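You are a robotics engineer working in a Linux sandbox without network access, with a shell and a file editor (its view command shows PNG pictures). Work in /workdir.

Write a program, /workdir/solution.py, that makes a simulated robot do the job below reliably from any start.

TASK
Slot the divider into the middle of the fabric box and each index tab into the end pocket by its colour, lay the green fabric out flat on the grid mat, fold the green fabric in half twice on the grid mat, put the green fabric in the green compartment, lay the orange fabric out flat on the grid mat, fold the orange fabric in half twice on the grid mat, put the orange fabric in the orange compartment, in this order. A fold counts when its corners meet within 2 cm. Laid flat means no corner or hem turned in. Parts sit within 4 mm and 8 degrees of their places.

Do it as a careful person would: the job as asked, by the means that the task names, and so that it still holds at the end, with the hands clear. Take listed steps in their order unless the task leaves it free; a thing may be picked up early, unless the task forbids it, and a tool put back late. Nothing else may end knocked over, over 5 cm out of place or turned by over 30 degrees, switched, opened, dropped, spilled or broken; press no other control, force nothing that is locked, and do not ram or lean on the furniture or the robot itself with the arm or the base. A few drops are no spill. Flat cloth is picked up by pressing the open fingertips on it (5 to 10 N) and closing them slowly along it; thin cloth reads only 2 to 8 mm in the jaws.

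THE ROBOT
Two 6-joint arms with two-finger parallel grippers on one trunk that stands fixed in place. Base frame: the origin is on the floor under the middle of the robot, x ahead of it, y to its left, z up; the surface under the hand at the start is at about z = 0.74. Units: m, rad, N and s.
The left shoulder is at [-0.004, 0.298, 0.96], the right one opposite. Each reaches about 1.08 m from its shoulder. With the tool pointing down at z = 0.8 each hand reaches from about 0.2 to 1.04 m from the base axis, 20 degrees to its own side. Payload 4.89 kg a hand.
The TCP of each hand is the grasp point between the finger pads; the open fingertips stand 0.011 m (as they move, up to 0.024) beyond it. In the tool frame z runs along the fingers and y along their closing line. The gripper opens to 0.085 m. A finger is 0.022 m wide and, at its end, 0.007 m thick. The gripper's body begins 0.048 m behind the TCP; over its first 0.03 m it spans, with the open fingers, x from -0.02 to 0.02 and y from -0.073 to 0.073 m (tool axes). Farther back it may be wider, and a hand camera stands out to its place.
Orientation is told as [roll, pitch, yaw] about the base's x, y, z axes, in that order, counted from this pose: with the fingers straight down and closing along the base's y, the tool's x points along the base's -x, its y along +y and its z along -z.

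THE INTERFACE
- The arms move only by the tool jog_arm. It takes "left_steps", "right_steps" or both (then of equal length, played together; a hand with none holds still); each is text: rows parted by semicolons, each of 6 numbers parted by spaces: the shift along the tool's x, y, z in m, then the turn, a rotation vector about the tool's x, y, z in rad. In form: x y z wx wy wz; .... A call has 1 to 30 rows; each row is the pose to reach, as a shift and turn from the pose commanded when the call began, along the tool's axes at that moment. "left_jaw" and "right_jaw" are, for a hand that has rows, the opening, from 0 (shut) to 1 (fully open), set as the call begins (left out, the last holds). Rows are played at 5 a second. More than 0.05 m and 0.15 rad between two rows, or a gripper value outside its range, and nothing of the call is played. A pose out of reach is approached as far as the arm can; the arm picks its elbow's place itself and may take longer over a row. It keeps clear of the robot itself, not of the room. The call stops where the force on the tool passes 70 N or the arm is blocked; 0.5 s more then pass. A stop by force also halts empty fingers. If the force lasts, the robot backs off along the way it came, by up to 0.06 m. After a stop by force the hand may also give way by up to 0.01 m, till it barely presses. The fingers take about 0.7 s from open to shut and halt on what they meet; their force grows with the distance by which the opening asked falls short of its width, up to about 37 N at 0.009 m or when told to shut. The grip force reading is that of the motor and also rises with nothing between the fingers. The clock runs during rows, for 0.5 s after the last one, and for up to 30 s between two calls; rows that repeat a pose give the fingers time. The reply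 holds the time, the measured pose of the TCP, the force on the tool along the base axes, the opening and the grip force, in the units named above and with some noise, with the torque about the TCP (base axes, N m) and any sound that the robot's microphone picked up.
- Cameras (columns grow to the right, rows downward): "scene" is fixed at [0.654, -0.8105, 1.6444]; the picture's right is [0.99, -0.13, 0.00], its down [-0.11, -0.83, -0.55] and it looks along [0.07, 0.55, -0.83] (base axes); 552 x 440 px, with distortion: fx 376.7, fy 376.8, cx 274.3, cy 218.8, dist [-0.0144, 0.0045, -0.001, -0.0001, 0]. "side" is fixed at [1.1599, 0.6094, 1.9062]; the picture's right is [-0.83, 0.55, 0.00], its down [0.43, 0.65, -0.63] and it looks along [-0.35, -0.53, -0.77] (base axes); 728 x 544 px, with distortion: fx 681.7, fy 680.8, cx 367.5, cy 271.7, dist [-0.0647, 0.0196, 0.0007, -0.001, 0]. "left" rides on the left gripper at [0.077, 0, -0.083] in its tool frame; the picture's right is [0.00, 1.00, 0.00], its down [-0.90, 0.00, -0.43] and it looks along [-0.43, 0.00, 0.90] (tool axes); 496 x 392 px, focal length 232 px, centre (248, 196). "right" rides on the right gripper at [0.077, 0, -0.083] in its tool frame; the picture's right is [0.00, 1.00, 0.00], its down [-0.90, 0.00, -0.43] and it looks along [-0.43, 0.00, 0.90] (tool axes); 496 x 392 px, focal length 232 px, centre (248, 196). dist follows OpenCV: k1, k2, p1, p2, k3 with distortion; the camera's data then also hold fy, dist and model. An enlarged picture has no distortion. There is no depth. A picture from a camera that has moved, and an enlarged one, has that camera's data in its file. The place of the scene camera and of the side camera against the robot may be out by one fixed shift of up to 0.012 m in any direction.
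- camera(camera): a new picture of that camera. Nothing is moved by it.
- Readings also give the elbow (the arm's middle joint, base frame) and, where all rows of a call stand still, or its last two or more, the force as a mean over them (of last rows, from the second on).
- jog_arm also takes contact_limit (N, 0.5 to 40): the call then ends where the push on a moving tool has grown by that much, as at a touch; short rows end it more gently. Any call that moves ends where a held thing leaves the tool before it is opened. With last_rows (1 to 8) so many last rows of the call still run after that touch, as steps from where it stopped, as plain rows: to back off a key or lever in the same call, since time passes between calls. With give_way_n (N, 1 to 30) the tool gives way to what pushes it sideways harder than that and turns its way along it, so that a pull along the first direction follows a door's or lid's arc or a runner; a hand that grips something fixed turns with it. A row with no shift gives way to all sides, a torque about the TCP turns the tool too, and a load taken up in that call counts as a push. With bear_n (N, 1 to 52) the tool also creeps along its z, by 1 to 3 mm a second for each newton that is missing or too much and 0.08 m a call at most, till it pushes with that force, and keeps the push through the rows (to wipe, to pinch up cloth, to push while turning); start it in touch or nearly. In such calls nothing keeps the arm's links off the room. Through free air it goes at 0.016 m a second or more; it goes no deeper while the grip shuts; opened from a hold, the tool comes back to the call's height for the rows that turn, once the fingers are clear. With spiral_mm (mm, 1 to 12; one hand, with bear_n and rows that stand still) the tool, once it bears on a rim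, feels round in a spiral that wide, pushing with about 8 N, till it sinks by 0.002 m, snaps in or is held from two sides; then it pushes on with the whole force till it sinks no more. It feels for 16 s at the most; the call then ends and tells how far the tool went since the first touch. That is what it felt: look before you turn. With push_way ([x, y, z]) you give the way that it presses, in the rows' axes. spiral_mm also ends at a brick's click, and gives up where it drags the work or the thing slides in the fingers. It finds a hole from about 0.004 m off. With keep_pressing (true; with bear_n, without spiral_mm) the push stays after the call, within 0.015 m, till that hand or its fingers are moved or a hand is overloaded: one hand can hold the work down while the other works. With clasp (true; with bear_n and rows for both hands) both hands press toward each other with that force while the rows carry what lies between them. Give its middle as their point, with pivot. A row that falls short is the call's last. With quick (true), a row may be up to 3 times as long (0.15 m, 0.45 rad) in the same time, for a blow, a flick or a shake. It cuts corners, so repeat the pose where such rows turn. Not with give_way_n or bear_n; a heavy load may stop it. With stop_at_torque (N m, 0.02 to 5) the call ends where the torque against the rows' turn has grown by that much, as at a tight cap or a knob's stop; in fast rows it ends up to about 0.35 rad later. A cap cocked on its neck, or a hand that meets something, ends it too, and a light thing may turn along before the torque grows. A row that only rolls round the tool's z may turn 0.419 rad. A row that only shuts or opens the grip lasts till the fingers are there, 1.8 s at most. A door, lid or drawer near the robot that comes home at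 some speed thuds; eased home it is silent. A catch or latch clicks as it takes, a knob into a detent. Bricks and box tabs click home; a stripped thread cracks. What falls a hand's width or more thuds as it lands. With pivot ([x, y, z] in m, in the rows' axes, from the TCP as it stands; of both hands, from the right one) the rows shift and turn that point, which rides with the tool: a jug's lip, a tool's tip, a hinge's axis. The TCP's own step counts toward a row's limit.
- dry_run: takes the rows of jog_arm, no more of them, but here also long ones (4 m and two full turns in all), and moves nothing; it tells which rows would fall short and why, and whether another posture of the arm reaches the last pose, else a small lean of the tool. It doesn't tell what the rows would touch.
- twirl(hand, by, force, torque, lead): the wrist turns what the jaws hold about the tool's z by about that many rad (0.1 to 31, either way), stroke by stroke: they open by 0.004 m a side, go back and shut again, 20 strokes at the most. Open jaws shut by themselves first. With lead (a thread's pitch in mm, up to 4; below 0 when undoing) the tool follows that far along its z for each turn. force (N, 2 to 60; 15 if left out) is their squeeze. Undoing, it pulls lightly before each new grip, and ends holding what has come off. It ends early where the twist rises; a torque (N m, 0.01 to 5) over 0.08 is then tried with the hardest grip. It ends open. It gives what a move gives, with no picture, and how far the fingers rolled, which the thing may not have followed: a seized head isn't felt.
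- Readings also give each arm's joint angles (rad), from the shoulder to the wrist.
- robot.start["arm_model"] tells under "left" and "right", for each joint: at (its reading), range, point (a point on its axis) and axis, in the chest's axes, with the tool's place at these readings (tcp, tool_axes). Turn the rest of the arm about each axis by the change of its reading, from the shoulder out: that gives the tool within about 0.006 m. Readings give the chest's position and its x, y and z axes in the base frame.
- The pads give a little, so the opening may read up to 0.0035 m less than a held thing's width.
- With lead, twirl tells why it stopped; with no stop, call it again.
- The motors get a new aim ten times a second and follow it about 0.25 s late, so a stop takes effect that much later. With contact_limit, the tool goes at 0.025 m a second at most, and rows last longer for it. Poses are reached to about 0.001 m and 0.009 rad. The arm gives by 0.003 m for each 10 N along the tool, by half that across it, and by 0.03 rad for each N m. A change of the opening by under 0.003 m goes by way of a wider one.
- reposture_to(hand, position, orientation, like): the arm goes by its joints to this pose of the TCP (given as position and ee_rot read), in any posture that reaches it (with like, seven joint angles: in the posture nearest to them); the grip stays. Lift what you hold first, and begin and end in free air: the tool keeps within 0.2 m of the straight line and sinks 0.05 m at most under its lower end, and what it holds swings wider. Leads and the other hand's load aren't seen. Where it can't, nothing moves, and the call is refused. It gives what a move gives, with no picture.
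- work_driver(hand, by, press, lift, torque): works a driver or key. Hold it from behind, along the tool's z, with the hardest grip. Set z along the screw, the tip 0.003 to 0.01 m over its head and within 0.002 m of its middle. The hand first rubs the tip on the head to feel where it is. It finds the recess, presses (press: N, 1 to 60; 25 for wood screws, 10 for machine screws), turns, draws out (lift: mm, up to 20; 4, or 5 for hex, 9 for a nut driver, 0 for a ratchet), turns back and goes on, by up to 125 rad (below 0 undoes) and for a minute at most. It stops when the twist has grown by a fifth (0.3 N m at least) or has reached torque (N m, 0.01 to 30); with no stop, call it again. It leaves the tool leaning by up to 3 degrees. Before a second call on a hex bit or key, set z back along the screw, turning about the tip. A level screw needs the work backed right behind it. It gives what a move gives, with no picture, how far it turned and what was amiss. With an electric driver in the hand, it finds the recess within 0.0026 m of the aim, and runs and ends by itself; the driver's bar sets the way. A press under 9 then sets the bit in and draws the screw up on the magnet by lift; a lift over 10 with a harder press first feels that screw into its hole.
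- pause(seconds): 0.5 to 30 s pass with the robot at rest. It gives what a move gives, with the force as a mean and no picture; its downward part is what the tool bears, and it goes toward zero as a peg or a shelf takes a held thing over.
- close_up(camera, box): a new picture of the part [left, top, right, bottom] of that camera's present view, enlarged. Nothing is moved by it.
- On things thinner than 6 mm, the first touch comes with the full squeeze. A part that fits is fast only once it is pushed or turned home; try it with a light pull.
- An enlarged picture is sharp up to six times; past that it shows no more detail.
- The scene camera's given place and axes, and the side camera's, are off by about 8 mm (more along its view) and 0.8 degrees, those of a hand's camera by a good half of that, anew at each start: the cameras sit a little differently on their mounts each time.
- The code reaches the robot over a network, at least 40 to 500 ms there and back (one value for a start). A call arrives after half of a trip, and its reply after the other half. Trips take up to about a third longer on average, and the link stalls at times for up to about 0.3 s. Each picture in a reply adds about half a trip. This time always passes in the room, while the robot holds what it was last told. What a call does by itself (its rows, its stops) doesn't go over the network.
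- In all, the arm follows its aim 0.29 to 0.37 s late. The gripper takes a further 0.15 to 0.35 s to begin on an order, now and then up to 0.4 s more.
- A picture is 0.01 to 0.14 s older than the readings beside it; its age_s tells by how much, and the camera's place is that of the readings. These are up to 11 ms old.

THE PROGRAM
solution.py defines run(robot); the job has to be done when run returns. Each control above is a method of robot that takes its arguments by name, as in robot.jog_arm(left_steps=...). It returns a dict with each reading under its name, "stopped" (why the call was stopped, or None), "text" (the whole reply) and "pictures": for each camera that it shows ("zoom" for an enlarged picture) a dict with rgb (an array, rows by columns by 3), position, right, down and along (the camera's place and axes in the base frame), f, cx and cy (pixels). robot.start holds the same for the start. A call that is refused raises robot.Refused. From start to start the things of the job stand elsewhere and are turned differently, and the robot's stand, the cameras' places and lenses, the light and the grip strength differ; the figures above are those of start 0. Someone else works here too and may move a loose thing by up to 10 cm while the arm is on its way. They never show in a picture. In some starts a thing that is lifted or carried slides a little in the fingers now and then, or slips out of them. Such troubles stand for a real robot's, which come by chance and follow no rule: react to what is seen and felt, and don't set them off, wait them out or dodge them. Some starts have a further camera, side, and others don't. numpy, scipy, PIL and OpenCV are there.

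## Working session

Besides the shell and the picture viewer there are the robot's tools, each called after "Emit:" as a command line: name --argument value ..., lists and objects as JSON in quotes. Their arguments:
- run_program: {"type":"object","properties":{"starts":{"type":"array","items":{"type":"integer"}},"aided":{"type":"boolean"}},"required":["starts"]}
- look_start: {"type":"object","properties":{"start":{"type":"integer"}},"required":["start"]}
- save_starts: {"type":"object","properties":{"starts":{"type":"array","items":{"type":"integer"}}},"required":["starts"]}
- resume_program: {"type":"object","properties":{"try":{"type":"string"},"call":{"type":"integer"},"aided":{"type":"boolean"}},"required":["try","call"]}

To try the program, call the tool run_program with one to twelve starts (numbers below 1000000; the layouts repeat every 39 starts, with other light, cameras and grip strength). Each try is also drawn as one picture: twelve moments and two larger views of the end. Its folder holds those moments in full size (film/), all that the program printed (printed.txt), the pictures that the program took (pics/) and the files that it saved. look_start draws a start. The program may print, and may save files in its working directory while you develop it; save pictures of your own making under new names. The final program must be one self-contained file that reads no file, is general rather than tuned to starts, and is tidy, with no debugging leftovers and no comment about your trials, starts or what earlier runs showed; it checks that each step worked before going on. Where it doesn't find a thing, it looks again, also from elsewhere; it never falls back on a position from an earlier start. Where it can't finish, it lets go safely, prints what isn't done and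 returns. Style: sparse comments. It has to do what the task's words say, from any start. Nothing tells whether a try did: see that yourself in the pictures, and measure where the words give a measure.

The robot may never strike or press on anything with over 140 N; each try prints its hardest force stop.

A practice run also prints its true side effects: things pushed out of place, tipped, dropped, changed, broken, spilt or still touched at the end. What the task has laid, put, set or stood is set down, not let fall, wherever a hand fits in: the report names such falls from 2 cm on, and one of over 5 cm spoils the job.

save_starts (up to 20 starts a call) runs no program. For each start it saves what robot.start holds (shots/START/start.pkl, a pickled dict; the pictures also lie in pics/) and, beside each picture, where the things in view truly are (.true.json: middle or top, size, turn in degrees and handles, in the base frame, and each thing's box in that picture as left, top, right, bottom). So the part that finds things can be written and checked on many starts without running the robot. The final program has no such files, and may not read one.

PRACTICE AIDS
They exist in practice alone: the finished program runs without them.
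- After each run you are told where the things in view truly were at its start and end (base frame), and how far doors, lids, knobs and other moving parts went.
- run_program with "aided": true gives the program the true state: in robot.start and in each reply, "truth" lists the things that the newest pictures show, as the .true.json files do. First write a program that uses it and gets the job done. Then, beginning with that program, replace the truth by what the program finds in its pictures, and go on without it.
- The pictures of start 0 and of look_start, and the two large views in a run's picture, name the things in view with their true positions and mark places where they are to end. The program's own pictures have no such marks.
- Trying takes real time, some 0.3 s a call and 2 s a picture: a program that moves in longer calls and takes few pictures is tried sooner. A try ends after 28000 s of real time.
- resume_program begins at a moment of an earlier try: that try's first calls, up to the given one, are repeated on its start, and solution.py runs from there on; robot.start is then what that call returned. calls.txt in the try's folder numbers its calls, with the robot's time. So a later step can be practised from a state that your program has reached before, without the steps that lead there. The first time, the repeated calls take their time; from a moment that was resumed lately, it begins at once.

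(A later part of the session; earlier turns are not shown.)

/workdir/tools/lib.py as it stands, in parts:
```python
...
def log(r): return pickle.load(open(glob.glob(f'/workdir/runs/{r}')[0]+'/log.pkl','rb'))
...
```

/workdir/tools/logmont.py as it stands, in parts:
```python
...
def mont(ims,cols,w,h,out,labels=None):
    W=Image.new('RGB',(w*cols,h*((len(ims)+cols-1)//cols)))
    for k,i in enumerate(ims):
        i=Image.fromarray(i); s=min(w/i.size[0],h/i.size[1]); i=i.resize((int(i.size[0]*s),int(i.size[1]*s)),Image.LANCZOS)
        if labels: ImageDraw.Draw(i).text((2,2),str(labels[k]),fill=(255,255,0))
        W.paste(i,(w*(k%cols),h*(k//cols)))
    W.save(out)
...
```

View /workdir/view/a.png

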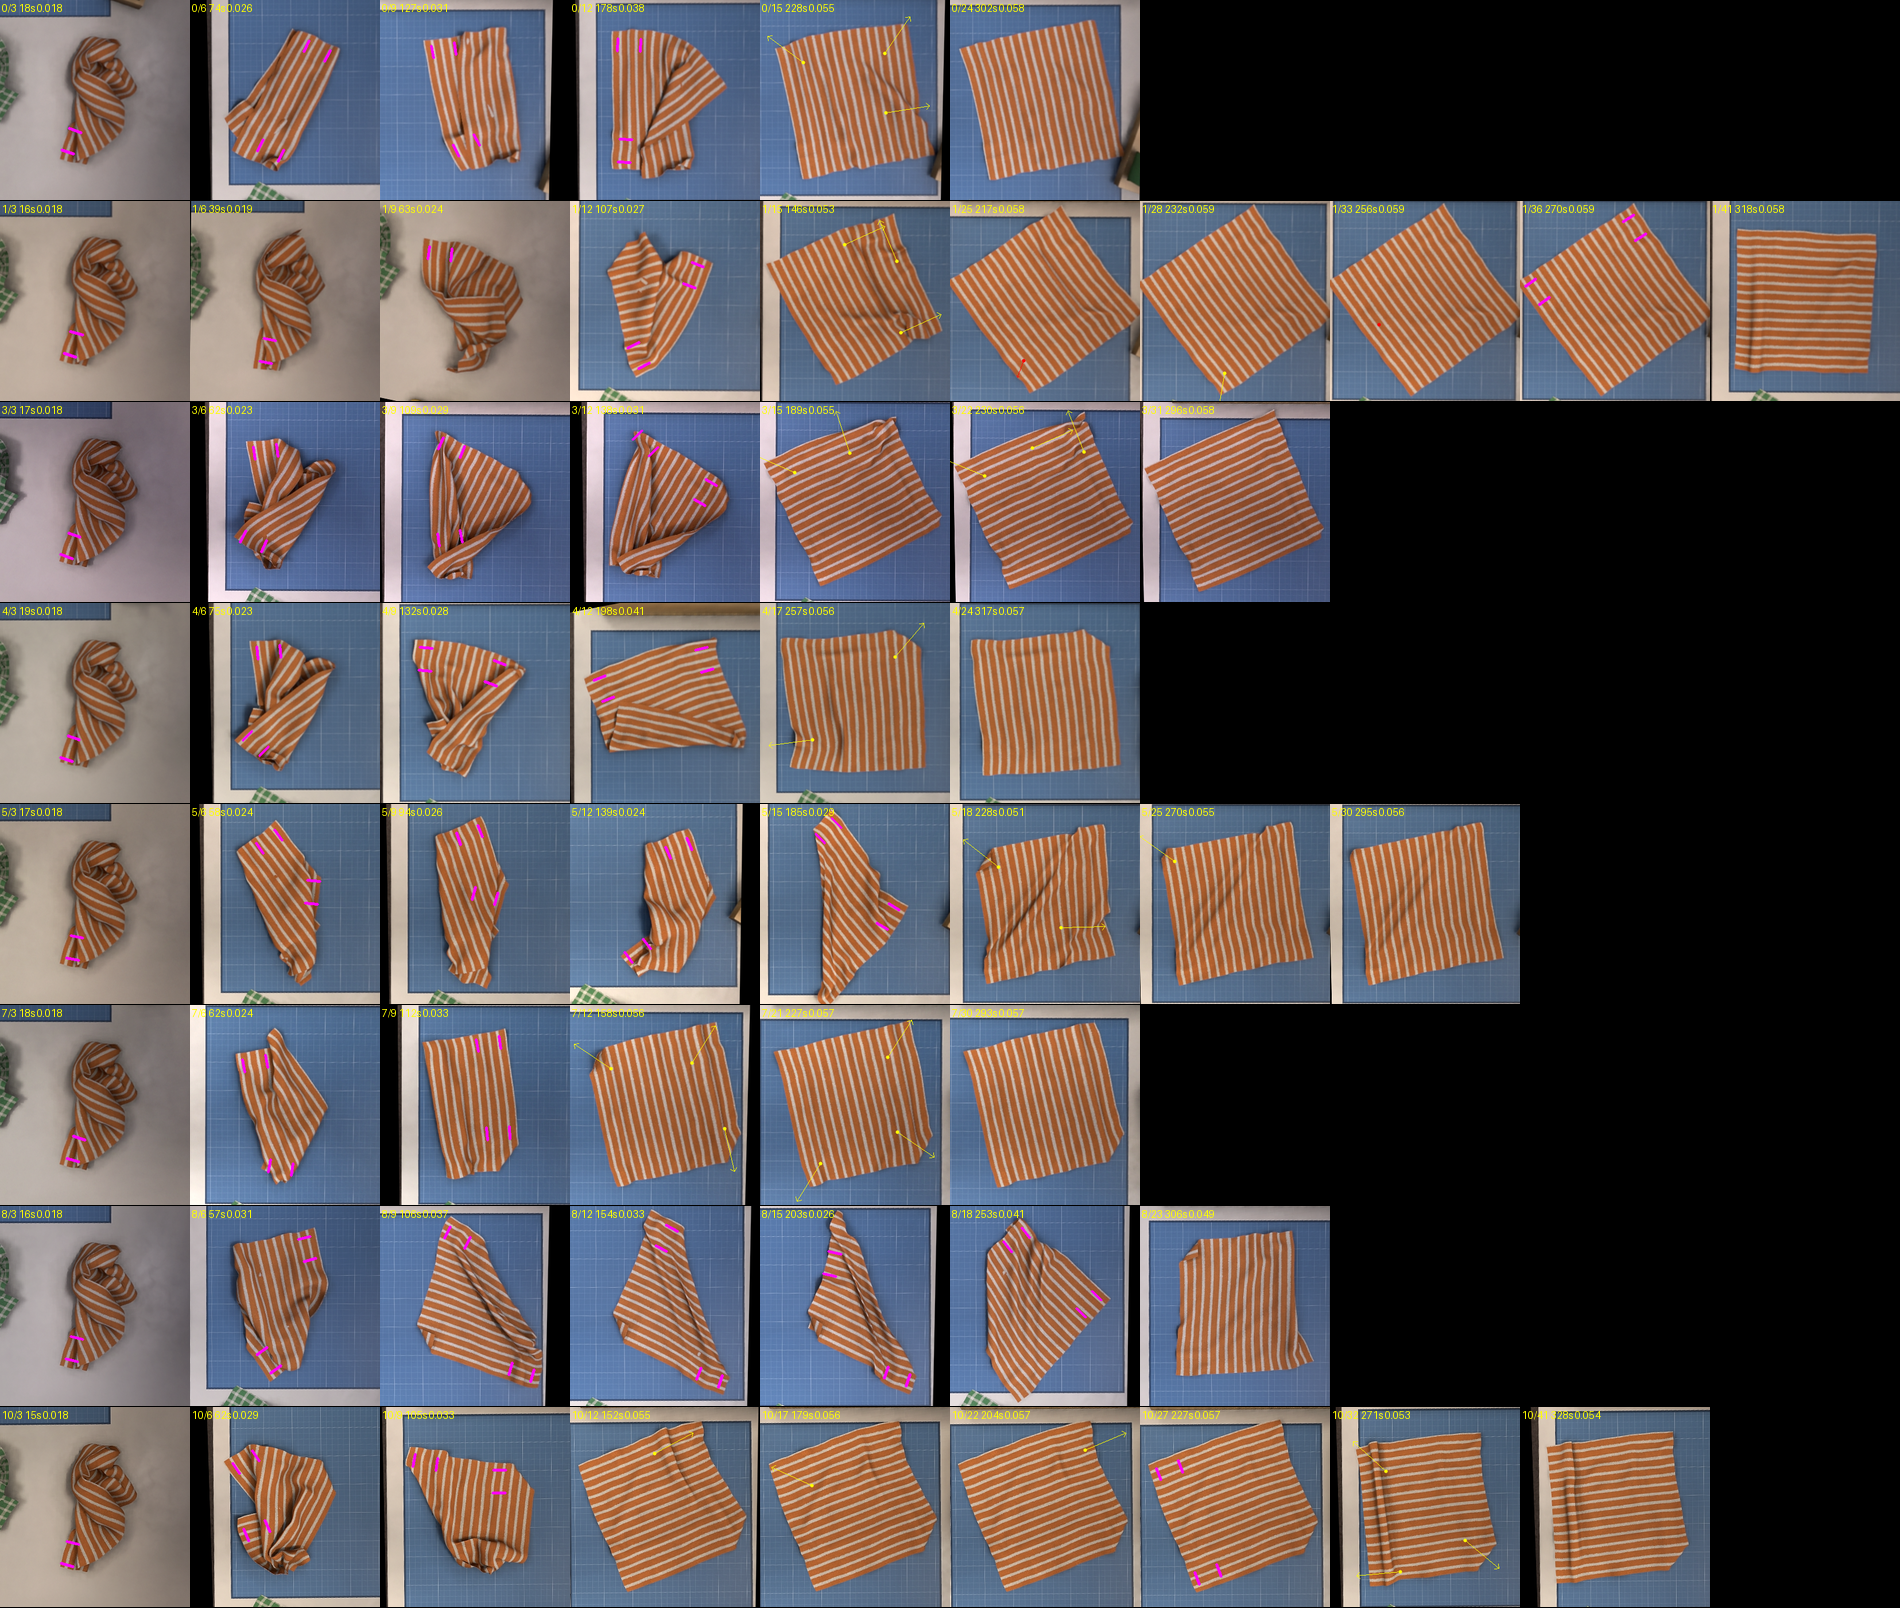

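```bash
cd /workdir/tools; cat lib.py | head -60; cat seq2.py; cat logmont.py; cat ../src/dev.py ../src/dev2.py
```

```text
import glob,sys,pickle,os
sys.path.insert(0,'/workdir/tools')
from logmont import mont
for f in sorted(glob.glob('/workdir/src/[0-9]*.py')): exec(compile(open(f).read(),f,'exec'))
np.set_printoptions(precision=4,suppress=True,linewidth=200)
def start(s): return pickle.load(open(f'/workdir/shots/{s}/start.pkl','rb'))
def log(r): return pickle.load(open(glob.glob(f'/workdir/runs/{r}')[0]+'/log.pkl','rb'))
def asview(e):
    v=View.__new__(View); v.__dict__.update(e['view'])
    if 'tool' in e['view']: v.tool=Frame(*e['view']['tool'])
    return v
def draw_mask(v,m,c=(255,255,0)):
    im=v.rgb.copy() if isinstance(v,View) else v
    cv2.drawContours(im,cv2.findContours(m.astype(np.uint8),cv2.RETR_LIST,cv2.CHAIN_APPROX_NONE)[0],-1,c,1); return im
MATF=Frame.flat([.725,-.226,.742],np.radians(-9))
def draw_cloth(v,c,crop=True):
    px=v.project(c.chart.points).astype(np.float32); im=cv2.remap(v.rgb,px,None,cv2.INTER_LINEAR)
    for p,h in zip(c.chart.cell(c.edge),c.hem): cv2.circle(im,tuple(int(round(x)) for x in p),0,(255,255,0) if h else (255,0,255),-1)
    for k in c.corners:
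        a,b=(tuple(int(x) for x in c.chart.cell(q)) for q in (k.tip,k.tip+0.03*k.inward)); cv2.line(im,a,b,(255,0,0),2)
    for h in c.hems():
        idx=(h.corner.index+h.sense*np.arange(15,int(h.length*1000),6))%len(c.edge)
        for i in idx:
            p,a,n=c.spot(i); cv2.circle(im,tuple(int(x) for x in c.chart.cell(p+n*(0.008 if h.sense>0 else 0.012))),1,(0,255,255) if h.end else (255,255,255),-1)
        a,b=(tuple(int(x) for x in c.chart.cell(q)) for q in (h.corner.tip,h.corner.tip+0.02*h.corner.side(h.sense))); cv2.line(im,a,b,(0,0,255) if h.sense>0 else (0,0,0),2)
    im=im[::-1].copy()
    for k in c.corners:
        x,y=c.chart.cell(k.tip+0.04*k.inward); cv2.putText(im,'%.2f/%d'%(k.merit,k.missing*1000),(int(x)-30,im.shape[0]-int(y)),0,0.45,(255,255,255),2); cv2.putText(im,'%.2f/%d'%(k.merit,k.missing*1000),(int(x)-30,im.shape[0]-int(y)),0,0.45,(0,0,0),1)
    if crop:
        x,y=c.chart.cell(c.middle); y=im.shape[0]-y; r=190
        im=cv2.getRectSubPix(im,(2*r,2*r),(float(x),float(y)))
    return im
def colour_of(v):
    ch=Chart(MATF.p,(.13,.13),.003); return max(('green','orange'),key=lambda c:ch.draw(v,dyed(v,c)).sum())
from lib import *
# seq2.py run size out mode starts...   mode: p = pictures, h = with heights, s = with sheets
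run,size,out,mode=sys.argv[1],int(sys.argv[2]),sys.argv[3],sys.argv[4]
MT=Frame.flat([.725,-.226,.74],np.radians(-9))
ims=[];L=[]; n=1920//size
for s in sys.argv[5:]:
    lg=log(f'{run}_start{s}'); row=[]; hs=[]
    for k,e in enumerate(lg):
        if e['tag']=='sheet' and 's' in mode: row.append((e['pic']['rgb'],'')); hs.append((np.zeros((9,9,3),np.uint8),''))
        if e['tag']!='survey' or k+2>=len(lg) or lg[k+1]['tag']!='slant': continue
        v=asview(e); col=e.get('colour') or ['green','orange'][int(s)%2]; near=v.on_plane(v.size/2,.742)
        if 'f' in mode and norm(near-MT.p)>.15: continue
        c=Cloth(v,col,near,free=lambda p:MT.local(p)[...,1]<.19)
        ch=Chart(at_height((c.edge.min(0)+c.edge.max(0))/2,.742),(.165,.175),.001,np.radians(-9))
        im=cv2.remap(v.rgb,v.project(ch.points).astype(np.float32),None,cv2.INTER_LINEAR)
        im=np.clip(im*(170/max(np.percentile(im,85),60)),0,255).astype(np.uint8)
        for p,d in e.get('grips',[]):
            w=np.cross(UP,d)*.011
            for sg in(1,-1): cv2.line(im,*(tuple(int(x) for x in ch.cell(p+sg*d*.02+t*w)) for t in(1,-1)),(255,0,255),3)
        for a,b,d,inw in e.get('strokes',[]):
            P=lambda p:tuple(int(x) for x in ch.cell(p)); cl=(255,0,0) if inw else (255,255,0)
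            cv2.arrowedLine(im,P(b),P(d),cl,1); cv2.circle(im,P(a),3,cl,-1)
        row.append((im[::-1],'%s/%d %.0fs %.3f'%(s,k,e['read']['time'],c.area)))
        if 'h' in mode:
            c.add_relief([v,asview(lg[k+1]),asview(lg[k+2])],MT); z=sample(c.height,c.map.cell(ch.points))
            col=cv2.applyColorMap(np.clip((z+.001)/.012*255,0,255).astype(np.uint8),cv2.COLORMAP_TURBO)[...,::-1].copy()
            col[~sample(c.mask,c.chart.cell(ch.points),0)]//=3; hs.append((col[::-1],''))
    for r in (row,hs)[:1+('h' in mode)]:
        r+=[(np.zeros((9,9,3),np.uint8),'')]*(-len(r)%n); ims+=[x[0] for x in r]; L+=[x[1] for x in r]
mont(ims,n,size,int(size*1.06),out,L)
import sys,pickle,numpy as np
from PIL import Image, ImageDraw
def mont(ims,cols,w,h,out,labels=None):
    W=Image.new('RGB',(w*cols,h*((len(ims)+cols-1)//cols)))
    for k,i in enumerate(ims):
        i=Image.fromarray(i); s=min(w/i.size[0],h/i.size[1]); i=i.resize((int(i.size[0]*s),int(i.size[1]*s)),Image.LANCZOS)
        if labels: ImageDraw.Draw(i).text((2,2),str(labels[k]),fill=(255,255,0))
        W.paste(i,(w*(k%cols),h*(k//cols)))
    W.save(out)
if __name__=='__main__':
    out,cols,w,h,tags=sys.argv[1],int(sys.argv[2]),int(sys.argv[3]),int(sys.argv[4]),sys.argv[5].split(',')
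    ims=[];L=[]
    for r in sys.argv[6:]:
        for k,e in enumerate(pickle.load(open(r+'/log.pkl','rb'))):
            if tags==['all'] or e['tag'] in tags: ims.append(e['pic']['rgb']);L.append('%s %d %s'%(r.split('start')[-1],k,e['tag']))
    mont(ims,cols,w,h,out,L)


import os, pickle, time, sys, traceback
START=int(os.getcwd().split('start')[-1].split('_')[0]) if 'start' in os.getcwd() else 0
np.set_printoptions(precision=4,suppress=True,linewidth=200)
LOG=[]; T0=time.time(); BODY=[]
def note(*a):
    with open('notes.txt','a') as f: print('[%d %.0f %.0f]'%(BODY[0].robot._n if BODY else 0,BODY[0].now['time'] if BODY else 0,time.time()-T0),*a,file=f)
_look=Eyes.look
def look(self,camera,points=None,margin=0.02,tag=''):
    v=_look(self,camera,points,margin)
    d=dict(v.__dict__)
    if 'tool' in d: d['tool']=(v.tool.p,v.tool.R)
    LOG.append(dict(tag=tag or sys._getframe(1).f_code.co_name,cam=camera,view=d,colour=getattr(sys._getframe(1).f_locals.get('self'),'colour',None),pic=dict(rgb=v.rgb),read={k:x for k,x in self.body.now.items() if k not in('pictures','text')}))
    v.index=len(LOG)-1
    return v
Eyes.look=look
def savelog(): pickle.dump(LOG,open('log.pkl','wb'))
def thing(tr,name):
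    for t in tr or []:
        if t['name']==name: return t
def show(b,h,tag=''):
    r=b.now; note(tag,h,r[h+'_position'],r[h+'_ee_rot'],'F',r[h+'_wrist_force'],'w',r[h+'_gripper_width'],r[h+'_gripper_force'],r['stopped'])
def park_pose(b,h):
    base=b.arms[h].base
    return np.array([0.50,0.12 if h=='left' else -0.50,1.05]),TOOL_DOWN
def setup(robot):
    b=Body(robot); BODY.append(b); e=Eyes(b)
    mat=spot_mat(list(e.first.values()))
    shots=[]
    for h in HANDS:
        other=HANDS[h=='left']; out=b.arms[h].outward(mat.p); side=np.cross(UP,out)
        plan=[(35,0,0,.40),(38,-22,-75,.33),(25,15,70,.36),(55,0,0,.34)] if h=='left' else [(5,0,0,.42),(15,60,-80,.33),(25,0,150,.34),(15,-70,80,.36)]
        for k,(tilt,az,roll,dist) in enumerate(plan):
            d=-UP*np.cos(np.radians(tilt))+turn(UP*np.radians(az))@out*np.sin(np.radians(tilt))
            p,R=e.aimed(h,mat.p,d,dist,turn(UP*np.radians(roll))@side)
            if b.arms[h].solve(p,R) is None: note('unreachable',h,k); continue
            b.sweep({h:[(p,R)],other:[park_pose(b,other)]} if k==0 else {h:[(p,R)]}); b.wait(0.5)
            v=e.look(h,tag='cal')
            if k==0:
                mat=spot_mat([v]) or mat; v.white=e.white[h]=table_white(v,mat)
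            shots.append((h,v))
    t=time.process_time()
    mat,seats=calibrate(shots,mat); e.seats=seats
    note('mat',mat.p,np.degrees(bearing(mat.R[:,0])),seats,time.process_time()-t)
    for c in e.fixed: e.white[c]=table_white(e.first[c],mat)
    return b,e,mat
def peek(b,e,h,point,d,dist,size,tag,closing=None):
    if closing is None: closing=np.cross(UP,b.arms[h].outward(point))
    for c in (closing,-closing):
        p,R=e.aimed(h,point,d,dist,c)
        if b.arms[h].solve(p,R) is not None: break
    else: note('peek unreachable',tag); return
    b.move(h,p,R,jaw=0.085)
    return e.look(h,[point],size,tag=tag)
def quad(C):
    box=cv2.boxPoints(cv2.minAreaRect(C[:,:2].astype(np.float32)))
    return np.c_[box,np.full(4,C[0,2])]
_play=Body.play
def play(self,paths,jaws=None,**o):
    r=_play(self,paths,jaws,**o)
    for h,pa in paths.items():
        p,R=self.pose(h); dp=norm(p-pa[-1][0]); dr=norm(rotvec(R.T@pa[-1][1]))
        if 'contact_limit' not in o and (r or ((dp>0.008 or dr>0.04) and 'bear_n' not in o)): note('OFF',h,'%.4f %.3f'%(dp,dr),r)
    return r
Body.play=play
def quick_setup(robot):
    b=Body(robot); BODY.append(b); e=Eyes(b); mat=Frame.flat([.725,-.226,.74],np.radians(-9))
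    for c in e.fixed: e.white[c]=table_white(e.first[c],mat)
    shots=[]; h='right'; out=b.arms[h].outward(mat.p); side=np.cross(UP,out)
    for k,(tilt,az,roll,dist) in enumerate([(5,0,0,.42),(15,60,-80,.33),(15,-70,80,.36)]):
        d=-UP*np.cos(np.radians(tilt))+turn(UP*np.radians(az))@out*np.sin(np.radians(tilt))
        p,R=e.aimed(h,mat.p,d,dist,turn(UP*np.radians(roll))@side)
        b.sweep({h:[(p,R)],'left':[park_pose(b,'left')]})
        v=e.look(h,tag='cal')
        if k==0: v.white=e.white[h]=table_white(v,mat)
        v.white=e.white[h]; shots.append((h,v))
    mat,seats=calibrate(shots,mat); e.seats.update(seats); mat.p[2]=0.74
    return b,e,mat
def mark(x,key='grips'):
    for e in LOG[::-1]:
        if e['tag']=='survey': e[key]=x; break
```

```bash
cd /workdir; cat src/00_core.py src/10_vision.py
```

```text
"""Fits the divider and index tabs into the fabric box, then spreads, folds and stows both fabrics."""
import collections
import copy
import itertools

import cv2
import numpy as np
from scipy import ndimage
from scipy.optimize import least_squares
from scipy.spatial.transform import Rotation

HANDS = ('left', 'right')
UP = np.array([0.0, 0.0, 1.0])
TOOL_DOWN = np.diag([-1.0, 1.0, -1.0])
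FULL_OPEN = 0.085


class Trouble(Exception):
    """A step that did not work."""


# ---------------------------------------------------------------- geometry

def unit(v):
    v = np.asarray(v, float)
    return v / max(np.linalg.norm(v), 1e-12)


def norm(v):
    return float(np.linalg.norm(v))


def turn(v):
    return cv2.Rodrigues(np.array(v, float))[0]


def rotvec(R):
    return Rotation.from_matrix(R).as_rotvec()


def heading(angle):
    return np.array([np.cos(angle), np.sin(angle), 0.0])


def bearing(v):
    return float(np.arctan2(v[1], v[0]))


def wrap(angle, period=2 * np.pi):
    return (angle + period / 2) % period - period / 2


def at_height(p, z):
    return np.array([p[0], p[1], z])


def level(v):
    return unit(at_height(v, 0.0))


def tool_frame(fingers, closing):
    z = unit(fingers)
    y = unit(np.asarray(closing, float) - z * np.dot(closing, z))
    return np.column_stack([np.cross(y, z), y, z])


def leaning(closing, lean=0.0):
    """Fingers down and closing along a level line, leant about it away from the camera's side."""
    return tool_frame(-UP, closing) @ turn([0.0, -lean, 0.0])


def flipped(R):
    return R @ np.diag([-1.0, -1.0, 1.0])


def eased(n):
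    s = np.arange(1, n + 1) / n
    return s * s * (3 - 2 * s)


class Arm:
    """Kinematics of one arm, from the model in the start's readings."""
    JOINTS = [0, 1, 3, 4, 5, 6]
    LINKS = [0.075, 0.075, 0.065, 0.058, 0.05]
    HAND = np.array([[0, 0, 0.008, 0.016], [0, -0.028, -0.028, 0.018], [0, 0.028, -0.028, 0.018], [0, -0.048, -0.06, 0.023],
                     [0, 0.048, -0.06, 0.023], [0, 0, -0.085, 0.043], [0.077, 0, -0.088, 0.028], [-0.042, 0, -0.075, 0.024]])

    def __init__(self, model, chest, axes):
        axes = np.array(axes, float)
        self.at = np.array(model['at'])[self.JOINTS]
        self.limits = np.array(model['range'])[self.JOINTS]
        self.points = np.array(model['point'])[self.JOINTS] @ axes + chest
        self.axes = np.array([unit(a) for a in np.array(model['axis'])[self.JOINTS] @ axes])
        self.tcp = np.array(model['tcp']) @ axes + chest
        self.R = (np.array(model['tool_axes']) @ axes).T
        self.base = self.points[0]
        self.hand_length = np.dot(self.tcp - self.points[4], self.R[:, 2])
        self.wrist = self.tcp - self.hand_length * self.R[:, 2]
        self.normal = self.axes[1]
        self.in_plane = UP + 1j * np.cross(self.normal, UP)
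        self.senses = np.sign(np.r_[self.axes[0] @ UP, self.axes[1:4] @ self.normal, 1, 1])
        self.wrist_side = np.sign(np.cross(self.R[:, 2], self.normal) @ self.axes[4])
        self.sixth_by_fifth = np.cross(self.axes[4], self.axes[5])

    def forward(self, q):
        R, t, points, axes = np.eye(3), np.zeros(3), [], []
        for point, axis, change in zip(self.points, self.axes, q - self.at):
            points.append(R @ point + t)
            axes.append(R @ axis)
            Q = cv2.Rodrigues(axes[-1] * change)[0]
            R, t = Q @ R, Q @ (t - points[-1]) + points[-1]
        return R @ self.tcp + t, R @ self.R, np.array(points), np.array(axes)

    def solve(self, p, R, spare=0.1, any_roll=False):
        """Joint angles for a pose in the arm's first posture, or None if a joint would be near its end."""
        wrist = p - self.hand_length * R[:, 2] - self.base
        offset = (self.wrist - self.base) @ self.normal / np.hypot(*wrist[:2])
        swing = bearing(wrist) + np.arccos(np.clip(offset, -1, 1)) - bearing(self.normal)
        back = turn(-swing * UP)
        pitch = np.angle(-1j * self.wrist_side * (back @ R[:, 2] @ self.in_plane) / (self.axes[4] @ self.in_plane))
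        shoulder, upper, fore = np.diff(self.points[:4], axis=0) @ self.in_plane
        target = back @ wrist @ self.in_plane - shoulder + (self.points[3] - self.wrist) @ self.in_plane * np.exp(1j * pitch)
        cosine = (abs(target) ** 2 - abs(upper) ** 2 - abs(fore) ** 2) / abs(2 * upper * fore)
        if abs(cosine) > 1:
            return None
        elbow = np.copysign(np.arccos(cosine), np.angle(fore / upper)) - np.angle(fore / upper)
        lift = np.angle(target / (upper + fore * np.exp(1j * elbow)))
        rest = turn(-pitch * self.normal) @ back @ R @ self.R.T
        fifth, sixth = rest @ self.axes[5], self.axes[4] @ rest
        changes = [swing, lift, elbow, pitch - lift - elbow, np.arctan2(fifth @ self.sixth_by_fifth, fifth @ self.axes[5]),
                   np.arctan2(sixth @ self.sixth_by_fifth, sixth @ self.axes[4])]
        middle = self.limits.mean(1)
        q = middle + wrap(self.at + self.senses * changes - middle)
        room = self.limits[:, 1] - middle - np.abs(q - middle)
        return q if room[:5 if any_roll else 6].min() > spare and room[2] > 2 * spare else None

    def outward(self, p):
        return level(p - self.base)

    def balls(self, p, R):
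        """The forearm, wrist and hand at a pose as rows of centre and radius; None if out of reach."""
        q = self.solve(p, R)
        if q is None:
            return None
        joints = np.column_stack([np.vstack([self.forward(q)[2][2:5], p - np.outer([self.hand_length, 0.13], R[:, 2])]), self.LINKS])
        links = [np.linspace(a, b, 2 + int(norm(b - a) / 0.04)) for a, b in zip(joints, joints[1:])]
        return np.vstack(links + [np.column_stack([p + self.HAND[:, :3] @ R.T, self.HAND[:, 3]])])


# ---------------------------------------------------------------- motion

class Body:
    """The robot's readings and moves, in the base frame."""

    def __init__(self, robot):
        self.robot = robot
        self.now = start = robot.start
        self.jaws = {hand: FULL_OPEN for hand in HANDS}
        self.arms = {h: Arm(start['arm_model'][h], start['chest position'], start['chest axes']) for h in HANDS}

    def pose(self, hand):
        R = Rotation.from_euler('xyz', self.now[hand + '_ee_rot']).as_matrix() @ TOOL_DOWN
        return np.array(self.now[hand + '_position']), R

    def joints(self, hand):
        return np.array(self.now[hand + '_joint angles'])[Arm.JOINTS]

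    def width(self, hand):
        return self.now[hand + '_gripper_width']

    def force(self, hand):
        return np.array(self.now[hand + '_wrist_force'])

    def wait(self, seconds):
        self.now = self.robot.pause(seconds=seconds)

    def play(self, paths, jaws=None, **options):
        """Plays a list of poses for each hand; returns why it was stopped, if it was."""
        first, length = 0, max(len(path) for path in paths.values())
        paths = {hand: path + path[-1:] * (length - len(path)) for hand, path in paths.items()}
        while first < length:
            for hand, path in paths.items():
                p0, R0 = self.pose(hand)
                rows = [np.r_[R0.T @ (p - p0), rotvec(R0.T @ R)] for p, R in path[first:first + 30]]
                options[hand + '_steps'] = ';'.join(' '.join('%.5f' % v for v in row) for row in rows)
                if jaws and hand in jaws:
                    self.jaws[hand] = jaws[hand]
                    options[hand + '_jaw'] = float(np.clip(jaws[hand] / FULL_OPEN, 0, 1))
            self.now = self.robot.jog_arm(**options)
            stopped = self.now['stopped']
            if stopped and 'left the tool' in stopped and all(self.jaws[hand] for hand in paths):
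                first += max(1, int(np.argmin([sum(norm(path[i][0] - self.pose(hand)[0]) for hand, path in paths.items())
                                               for i in range(first, min(first + 30, length))])))
            elif stopped:
                return stopped
            else:
                first += 30
        return None

    def leg(self, hand, start, goal):
        """A straight line between poses, as a function of 0..1; a large turn goes the wrist's way."""
        (p0, R0), (p, R), arm = start, goal, self.arms[hand]
        w = rotvec(R0.T @ R)
        first, last = (arm.solve(p0, R0, spare=-0.1), arm.solve(p, R)) if norm(w) > 0.5 else (None, None)
        if first is None or last is None:
            return lambda s: (p0 + s * (p - p0), R0 @ turn(s * w))
        return lambda s: (p0 + s * (p - p0), arm.forward(first + s * (last - first))[1])

    def line(self, hand, start, goal, rows):
        leg = self.leg(hand, start, goal)
        return [leg(s) for s in np.arange(1, rows + 1) / rows]

    def sweep(self, routes, speed=0.22, jaws=None, ease=False, **options):
        """Takes each hand through its list of poses, in step with the other."""
        legs, lengths = [], []
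        here = {hand: self.pose(hand) for hand in routes}
        for i in range(max(len(route) for route in routes.values())):
            goals = {hand: route[min(i, len(route) - 1)] for hand, route in routes.items()}
            legs.append({hand: self.leg(hand, here[hand], goals[hand]) for hand in routes})
            here, rows = goals, 0.01
            for leg in legs[-1].values():
                poses = [leg(s) for s in np.linspace(0, 1, 7)]
                for (p, R), (q, Q) in zip(poses, poses[1:]):
                    rows = max(rows, 6 * norm(q - p) / (0.2 * speed), 6 * norm(rotvec(R.T @ Q)) / 0.135)
            lengths.append(rows if ease else np.ceil(rows))
        ends = np.r_[0, np.cumsum(lengths)]
        times = ends[-1] * eased(int(np.ceil(1.5 * ends[-1]))) if ease else np.arange(1, ends[-1] + 1)
        index = np.clip(np.searchsorted(ends, times) - 1, 0, len(legs) - 1)
        paths = {hand: [legs[i][hand]((t - ends[i]) / lengths[i]) for i, t in zip(index, times)] for hand in routes}
        return self.play(paths, jaws, **options)

    def move(self, hand, p, R=None, speed=0.22, jaw=None, **options):
        goal = np.asarray(p, float), self.pose(hand)[1] if R is None else R
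        return self.sweep({hand: [goal]}, speed, None if jaw is None else {hand: jaw}, **options)

    def travel(self, goals, jaws=None):
        """Takes the hands through free air, by the way that best keeps the arms apart."""
        here = {hand: self.pose(hand) for hand in HANDS}
        there = {**here, **goals}
        apart = lambda poses: {h: (p + 0.04 * UP - 0.09 * self.arms[h].outward(p), R) if h in goals else (p, R)
                               for h, (p, R) in poses.items()}
        enough, best = min(0.04, self.room(here) - 0.003, self.room(there) - 0.003), (-np.inf, None)
        for way in ([there], [apart(here), there], [apart(there), there], [apart(here), apart(there), there]):
            legs = [{hand: self.leg(hand, a[hand], b[hand]) for hand in HANDS} for a, b in zip([here] + way, way)]
            room = min(self.room({hand: leg[hand](s) for hand in HANDS}) for leg in legs for s in (0.2, 0.4, 0.6, 0.8))
            best = max(best, (room, way), key=lambda option: option[0])
            if room >= enough:
                break
        stopped = self.sweep({hand: [poses[hand] for poses in best[1]] for hand in goals}, jaws=jaws)
        if stopped or not all(self.is_at(hand, *goal) for hand, goal in goals.items()):
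            raise Trouble(stopped or 'an arm fell short')

    def is_at(self, hand, p, R):
        q, Q = self.pose(hand)
        return norm(q - p) < 0.012 and norm(rotvec(R.T @ Q)) < 0.06

    def stay(self, hands, rows=3, jaw=None, **options):
        jaws = None if jaw is None else {h: jaw for h in hands}
        return self.play({h: [self.pose(h)] * rows for h in hands}, jaws, **options)

    def nearest_flip(self, hand, p, R):
        """Of the two equal grips, the one in reach that needs the least turning of the wrist."""
        options = [(Q, self.arms[hand].solve(p, Q)) for Q in (R, flipped(R))]
        options = [(abs(q[5] - self.joints(hand)[5]) + abs(q[5]), i, Q) for i, (Q, q) in enumerate(options) if q is not None]
        return min(options)[2] if options else None

    def room(self, poses):
        """The gap between the arms with both hands at these poses; negative if one is out of reach."""
        left, right = (self.arms[hand].balls(*poses[hand]) for hand in HANDS)
        if left is None or right is None:
            return -1.0
        return float((np.linalg.norm(left[:, None, :3] - right[:, :3], axis=2) - left[:, 3:] - right[:, 3]).min())


# ---------------------------------------------------------------- pictures

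class View:
    """A picture with its camera's place; R's columns are the picture's right, down and along."""

    def __init__(self, picture, white=None):
        self.rgb = picture['rgb']
        self.p = np.array(picture['position'], float)
        self.R = Rotation.from_matrix(np.column_stack([picture[k] for k in ('right', 'down', 'along')])).as_matrix()
        self.f = np.array([picture['f'], picture.get('fy') or picture['f']], float)
        self.centre = np.array([picture['cx'], picture['cy']], float) - 0.5
        self.dist = np.zeros(5) if picture.get('dist') is None else np.array(picture['dist'], float)
        self.size = np.array(self.rgb.shape[1::-1])
        self.white = np.ones(3) if white is None else white

    def project(self, points):
        d = (np.asarray(points, float) - self.p) @ self.R
        xy = d[..., :2] / np.maximum(d[..., 2:], 1e-3)
        if self.dist.any():
            r2 = np.minimum((xy ** 2).sum(-1, keepdims=True), 1.5)
            xy = xy * (1 + self.dist[0] * r2 + self.dist[1] * r2 ** 2)
        return xy * self.f + self.centre

    def rays(self, pixels):
        xy = (np.asarray(pixels, float) - self.centre) / self.f
        r2 = (xy ** 2).sum(-1, keepdims=True)
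        xy = xy / (1 + self.dist[0] * r2 + self.dist[1] * r2 ** 2)
        d = np.concatenate([xy, np.ones_like(r2)], -1) @ self.R.T
        return d / np.linalg.norm(d, axis=-1, keepdims=True)

    def on_plane(self, pixels, z):
        d = self.rays(pixels)
        return self.p + d * (z - self.p[2]) / np.minimum(d[..., 2:], -1e-3)

    def inside(self, pixels, margin=0):
        return ((pixels >= margin) & (pixels <= self.size - 1 - margin)).all(-1)

    def scale(self, point):
        """Pixels per metre at a point."""
        return self.f[0] / max((point - self.p) @ self.R[:, 2], 0.02)

    def tones(self, blur=0.8):
        """Log ratios red/green and blue/green after white balance, and the brightness."""
        rgb = cv2.GaussianBlur(self.rgb.astype(np.float32), (0, 0), blur) / self.white.astype(np.float32)
        log = np.log(rgb + 4)
        return log[..., 0] - log[..., 1], log[..., 2] - log[..., 1], rgb.mean(-1)


def sample(image, pixels, order=1):
    return ndimage.map_coordinates(image, [pixels[..., 1], pixels[..., 0]], order=order, mode='nearest')


def disc(radius):
    return cv2.getStructuringElement(cv2.MORPH_ELLIPSE, (2 * max(int(round(radius)), 1) + 1,) * 2)


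def morph(mask, operation, radius):
    return cv2.morphologyEx(mask.astype(np.uint8), operation, disc(radius)) > 0


def blobs(mask, least=1):
    """The connected patches of a mask, largest first."""
    n, labels, stats, _ = cv2.connectedComponentsWithStats(mask.astype(np.uint8))
    order = 1 + np.argsort(-stats[1:, cv2.CC_STAT_AREA])
    return [labels == i for i in order[:12] if stats[i, cv2.CC_STAT_AREA] >= least]


def outline(mask):
    contours = cv2.findContours(mask.astype(np.uint8), cv2.RETR_EXTERNAL, cv2.CHAIN_APPROX_NONE)[0]
    return max(contours, key=len)[:, 0].astype(float)


class Chart:
    """A level map of part of the table, with its first axis along the columns."""

    def __init__(self, centre, half, step, angle=0.0):
        self.step, self.axes = step, np.array([heading(angle), heading(angle + np.pi / 2)])
        self.origin = centre - np.asarray(half) @ self.axes
        columns, rows = (int(2 * h / step) + 1 for h in half)
        self.points = self.place(np.stack(np.meshgrid(np.arange(columns), np.arange(rows)), -1))

    def place(self, cells):
        return self.origin + np.asarray(cells, float) * self.step @ self.axes

    def cell(self, points):
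        return (points - self.origin) @ self.axes.T / self.step

    def draw(self, view, image):
        """The image as it lies on the map; zero where the view does not reach."""
        pixels = view.project(self.points).astype(np.float32)
        return cv2.remap(image.astype(np.float32), pixels, None, cv2.INTER_LINEAR)


def relief(views, chart, heights):
    """The height over each cell of a chart at which the views agree best, and how much they still differ there."""
    size = chart.points.shape[1::-1]
    cells = np.float32([[0, 0], [size[0], 0], size, [0, size[1]]])
    inks, costs = [], []
    for view in views:
        mm = view.scale(chart.points.mean((0, 1))) / 1000
        ink = np.log(view.rgb[..., ::2].astype(np.float32) + 8)
        ink = cv2.GaussianBlur(ink, (0, 0), 0.7 * mm) - cv2.GaussianBlur(ink, (0, 0), 3 * mm)
        inks.append(ink / np.sqrt(cv2.GaussianBlur((ink ** 2).sum(-1), (0, 0), 4 * mm) + 0.0004)[..., None])
    for z in heights:
        maps = [cv2.getPerspectiveTransform(cells, np.float32(view.project(chart.place(cells) + z * UP))) for view in views]
        laid = [cv2.warpPerspective(ink, M, size, flags=cv2.INTER_LINEAR | cv2.WARP_INVERSE_MAP) for ink, M in zip(inks, maps)]
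        spread = sum((a - b) ** 2 for a, b in itertools.combinations(laid, 2)) / len(laid) ** 2
        costs.append(cv2.GaussianBlur(spread[..., 0] + spread[..., 1], (0, 0), 0.0035 / chart.step))
    costs = np.array(costs)
    best = np.clip((costs + np.float32(np.abs(heights))[:, None, None]).argmin(0), 1, len(heights) - 2)
    below, cost, above = (np.take_along_axis(costs, best[None] + k, 0)[0] for k in (-1, 0, 1))
    shift = np.clip(0.5 * (below - above) / np.maximum(below - 2 * cost + above, 1e-6), -1, 1)
    return heights[best] + shift * (heights[1] - heights[0]), cost


def find_edges(view, image, points, tangents, reach, signs=None):
    """Searches across projected edges for the steepest step; gives pixels, normals and steepness."""
    pixels = view.project(points)
    along = view.project(points + 1e-4 * tangents) - pixels
    along /= np.maximum(np.linalg.norm(along, axis=1, keepdims=True), 1e-9)
    normals = along[:, ::-1] * [1, -1]
    if signs is not None:
        normals *= np.sign(((view.project(points + 1e-4 * signs) - pixels) * normals).sum(1, keepdims=True) + 1e-12)
    offsets = np.arange(-np.ceil(reach) - 2, np.ceil(reach) + 2.1, 0.5)
    lines = pixels[:, None] + offsets[:, None] * normals[:, None]
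    layers = image.reshape(image.shape[:2] + (-1,)).transpose(2, 0, 1)
    profile = np.array([sum(sample(layer, lines + k * along[:, None]) for k in (-2, 0, 2)) / 3 for layer in layers])
    slope = ndimage.gaussian_filter1d(profile, 2.0, axis=2, order=1, mode='nearest') * 2
    slope = np.linalg.norm(slope, axis=0) if signs is None else slope[0]
    best = 3 + (slope * (1 - 0.3 * (offsets / offsets[-1]) ** 2))[:, 3:-3].argmax(1)
    before, peak, after = (slope[np.arange(len(best)), best + k] for k in (-1, 0, 1))
    shift = np.clip(0.5 * (before - after) / np.minimum(before - 2 * peak + after, -1e-9), -1, 1)
    found = pixels + (offsets[best] + 0.5 * shift)[:, None] * normals
    usable = view.inside(lines[:, 0], 2) & view.inside(lines[:, -1], 2) & (np.abs(shift) < 1)
    return found, normals, np.where(usable, peak, 0.0)


def rectangle(half_u, half_v, spacing):
    """Points round a rectangle, with the directions along and out of its sides."""
    points, tangents, normals = [], [], []
    for out, reach, span in (([1, 0, 0], half_u, half_v), ([0, 1, 0], half_v, half_u)):
        for out in (np.array(out, float), -np.array(out, float)):
            along = np.cross(UP, out)
            for s in np.arange(-span + spacing, span - spacing / 2, spacing):
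                points.append(out * reach + along * s)
                tangents.append(along)
                normals.append(out)
    return np.array(points), np.array(tangents), np.array(normals)


class Frame:
    """Where a thing is and how it is turned."""

    def __init__(self, p, R):
        self.p, self.R = np.array(p, float), np.array(R, float)

    @classmethod
    def flat(cls, p, angle):
        return cls(p, turn(angle * UP))

    def place(self, local):
        return self.p + np.asarray(local, float) @ self.R.T

    def local(self, points):
        return (np.asarray(points, float) - self.p) @ self.R

    def nudged(self, change):
        """Shifted and turned along its own axes."""
        return Frame(self.place(change[:3]), self.R @ turn(change[3:]))

    def holding(self, inner):
        return Frame(self.place(inner.p), self.R @ inner.R)

    def relative(self, other):
        return Frame(self.local(other.p), self.R.T @ other.R)

    def inverse(self):
        return Frame(-self.p @ self.R, self.R.T)


# ---------------------------------------------------------------- cameras and the mat

MAT = np.array([0.32, 0.35])
TABLE_GUESS = 0.74


def mat_blue(view):
    red, blue, bright = view.tones()
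    return (blue - red > 0.25) & (blue > 0.08) & (bright > 35)


def spot_mat(views):
    """The grid mat's rough place, from the view that shows most of it."""
    chart = Chart(np.array([0.8, 0.0, TABLE_GUESS]), (0.55, 1.0), 0.004)
    best = (0.6, None)
    for view in views:
        for blob in blobs(morph(chart.draw(view, mat_blue(view)) > 0.5, cv2.MORPH_OPEN, 2), 2000):
            corners = chart.place(cv2.boxPoints(cv2.minAreaRect(outline(blob).astype(np.float32))))
            sides = sorted([corners[1] - corners[0], corners[2] - corners[1]], key=norm)
            misfit = np.abs([norm(s) for s in sides] / MAT - 1).max()
            score = min(blob.sum() * chart.step ** 2 / MAT.prod(), 1) - 5 * misfit
            if score > best[0]:
                best = (score, Frame.flat(corners.mean(0), wrap(bearing(sides[0]), np.pi)))
    return best[1]


def table_white(view, mat):
    """A camera's colour cast, from the bare table just outside the mat."""
    pixels = view.project(mat.place(rectangle(*(MAT / 2 + 0.015), 0.005)[0]))
    pixels = pixels[view.inside(pixels, 2)].astype(int)
    rgb = cv2.blur(view.rgb, (3, 3))[pixels[:, 1], pixels[:, 0]] + 1.0
    tone = np.log(rgb / rgb[:, 1:2])
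    pale = (np.abs(tone - [0.07, 0, -0.03]).max(1) < 0.25) & (rgb[:, 1] > 60) & (rgb.max(1) < 252)
    return np.exp(np.median(tone[pale], axis=0)) if pale.sum() > 10 else None


def calibrate(shots, mat):
    """Fits the mat's place and each hand camera's seat to the mat's edges in several views."""
    points, tangents, normals = rectangle(*(MAT / 2), 0.008)
    hands = sorted({hand for hand, _ in shots})
    given = [Frame(view.p, view.R) for _, view in shots]
    spread = np.r_[[0.05, 0.05, 0.002], 0.2, np.tile([0.006] * 3 + [0.012] * 3, len(hands))]

    def seat(x):
        seats = {hand: x[4 + 6 * i:10 + 6 * i] for i, hand in enumerate(hands)}
        for (hand, view), frame in zip(shots, given):
            moved = frame.nudged(seats[hand])
            view.p, view.R = moved.p, moved.R
        return mat.nudged(np.r_[x[:3], 0, 0, x[3]]), seats

    def misses(x):
        placed = seat(x)[0].place(points)
        return [((view.project(placed[keep]) - found) * across).sum(1) for (_, view), (keep, found, across) in zip(shots, edges)]

    x = np.zeros(len(spread))
    tones = [(view.tones(), np.sqrt(view.rgb[..., 0].astype(np.float32))) for _, view in shots]
    for reach in (24, 12, 6, 3, 2):
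        now, edges = seat(x)[0], []
        for (_, view), ((red, blue, bright), image) in zip(shots, tones):
            found, across, steep = find_edges(view, image, now.place(points), tangents @ now.R.T, reach, normals @ now.R.T)
            inner, outer = found - 6 * across, found + 5 * across
            keep = (steep > 0.1) & (sample(blue - red, inner) > 0.2) & (np.abs(sample(blue - red, outer)) < 0.15)
            edges.append((keep, found[keep], across[keep]))
        x = least_squares(lambda x: np.r_[np.concatenate(misses(x)), 0.7 * x / spread], x, x_scale=spread,
                          loss='soft_l1', f_scale=reach / 5, max_nfev=12).x
    fits = {hand: np.concatenate([m for m, (h, _) in zip(misses(x), shots) if h == hand]) for hand in hands}
    if any(len(m) < 150 or np.median(np.abs(m)) > 0.8 for m in fits.values()):
        raise Trouble('the hand cameras do not agree on the mat')
    return seat(x)


class Eyes:
    """Takes pictures and corrects them for colour cast and for the hand cameras' seats."""

    def __init__(self, body):
        self.body = body
        self.first = {name: View(picture) for name, picture in body.now['pictures'].items()}
        self.fixed = [name for name in self.first if name not in HANDS]
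        self.white = {}
        self.seats = {hand: np.zeros(6) for hand in HANDS}
        self.mounts = {hand: Frame(*body.pose(hand)).relative(self.first[hand]) for hand in HANDS}

    def expected(self, camera, pose=None):
        """The view as the camera would give it, for aiming."""
        view = View.__new__(View)
        view.__dict__.update(self.first[camera].__dict__)
        if camera in HANDS:
            frame = Frame(*(pose or self.body.pose(camera))).holding(self.mounts[camera]).nudged(self.seats[camera])
            view.p, view.R = frame.p, frame.R
        return view

    def look(self, camera, points=None, margin=0.02):
        """A new picture, enlarged to what lies round the given points."""
        view = self.expected(camera)
        box = None
        if points is not None:
            pixels, pad = view.project(points), margin * view.scale(np.mean(points, axis=0))
            low, high = pixels.min(0) - pad, pixels.max(0) + pad
            size = np.minimum(np.maximum(high - low, view.size / 6), view.size)
            corner = np.clip((low + high - size) / 2, 0, view.size - size)
            box = [int(v) for v in np.r_[corner, corner + size]] if (size < 0.9 * view.size).all() else None
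        robot = self.body.robot
        reply = robot.camera(camera=camera) if box is None else robot.close_up(camera=camera, box=box)
        view = View(next(iter(reply['pictures'].values())), self.white.get(camera))
        if camera in HANDS:
            view.tool = Frame(view.p, view.R).holding(self.mounts[camera].inverse())
            frame = Frame(view.p, view.R).nudged(self.seats[camera])
            view.p, view.R = frame.p, frame.R
        return view

    def aimed(self, hand, target, direction, distance, closing):
        """The tool's pose at which its camera sees a target from a distance, clear of the fingers."""
        R = tool_frame(direction, closing) @ turn([0.0, 0.2, 0.0])
        return target - unit(direction) * distance - R @ self.mounts[hand].p, R
```

```bash
cd /workdir/tools; cat > endmont.py <<'E'
from lib import *
run,out=sys.argv[1],sys.argv[2]
ims=[];L=[]
for s in sys.argv[3:]:
    lg=log(f'{run}_start{s}')
    ks=[k for k,e in enumerate(lg) if e['tag']=='strip']
    for k0 in ks:
        sv=[k for k,e in enumerate(lg) if e['tag']=='survey']
        prev=[k for k in sv if k<k0][-2:]; nxt=[k for k in sv if k>k0][:1]
        rest=[[k for k,e in enumerate(lg) if e['tag']==t and k>k0][:1] for t in('packet','stowed')]
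        for k in prev+[k0]+nxt+[nxt[0]+1]+rest[0]+rest[1]:
            im=lg[k]['pic']['rgb']; im=np.clip(im*(190/max(np.percentile(im,90),60)),0,255).astype(np.uint8)
            ims.append(im);L.append('%s/%d %s'%(s,k,lg[k]['tag']))
mont(ims,7,274,230,out,L)
E
python3 endmont.py 019 ../view/a.png 2 6 9 11
```

```text
(no output)
```

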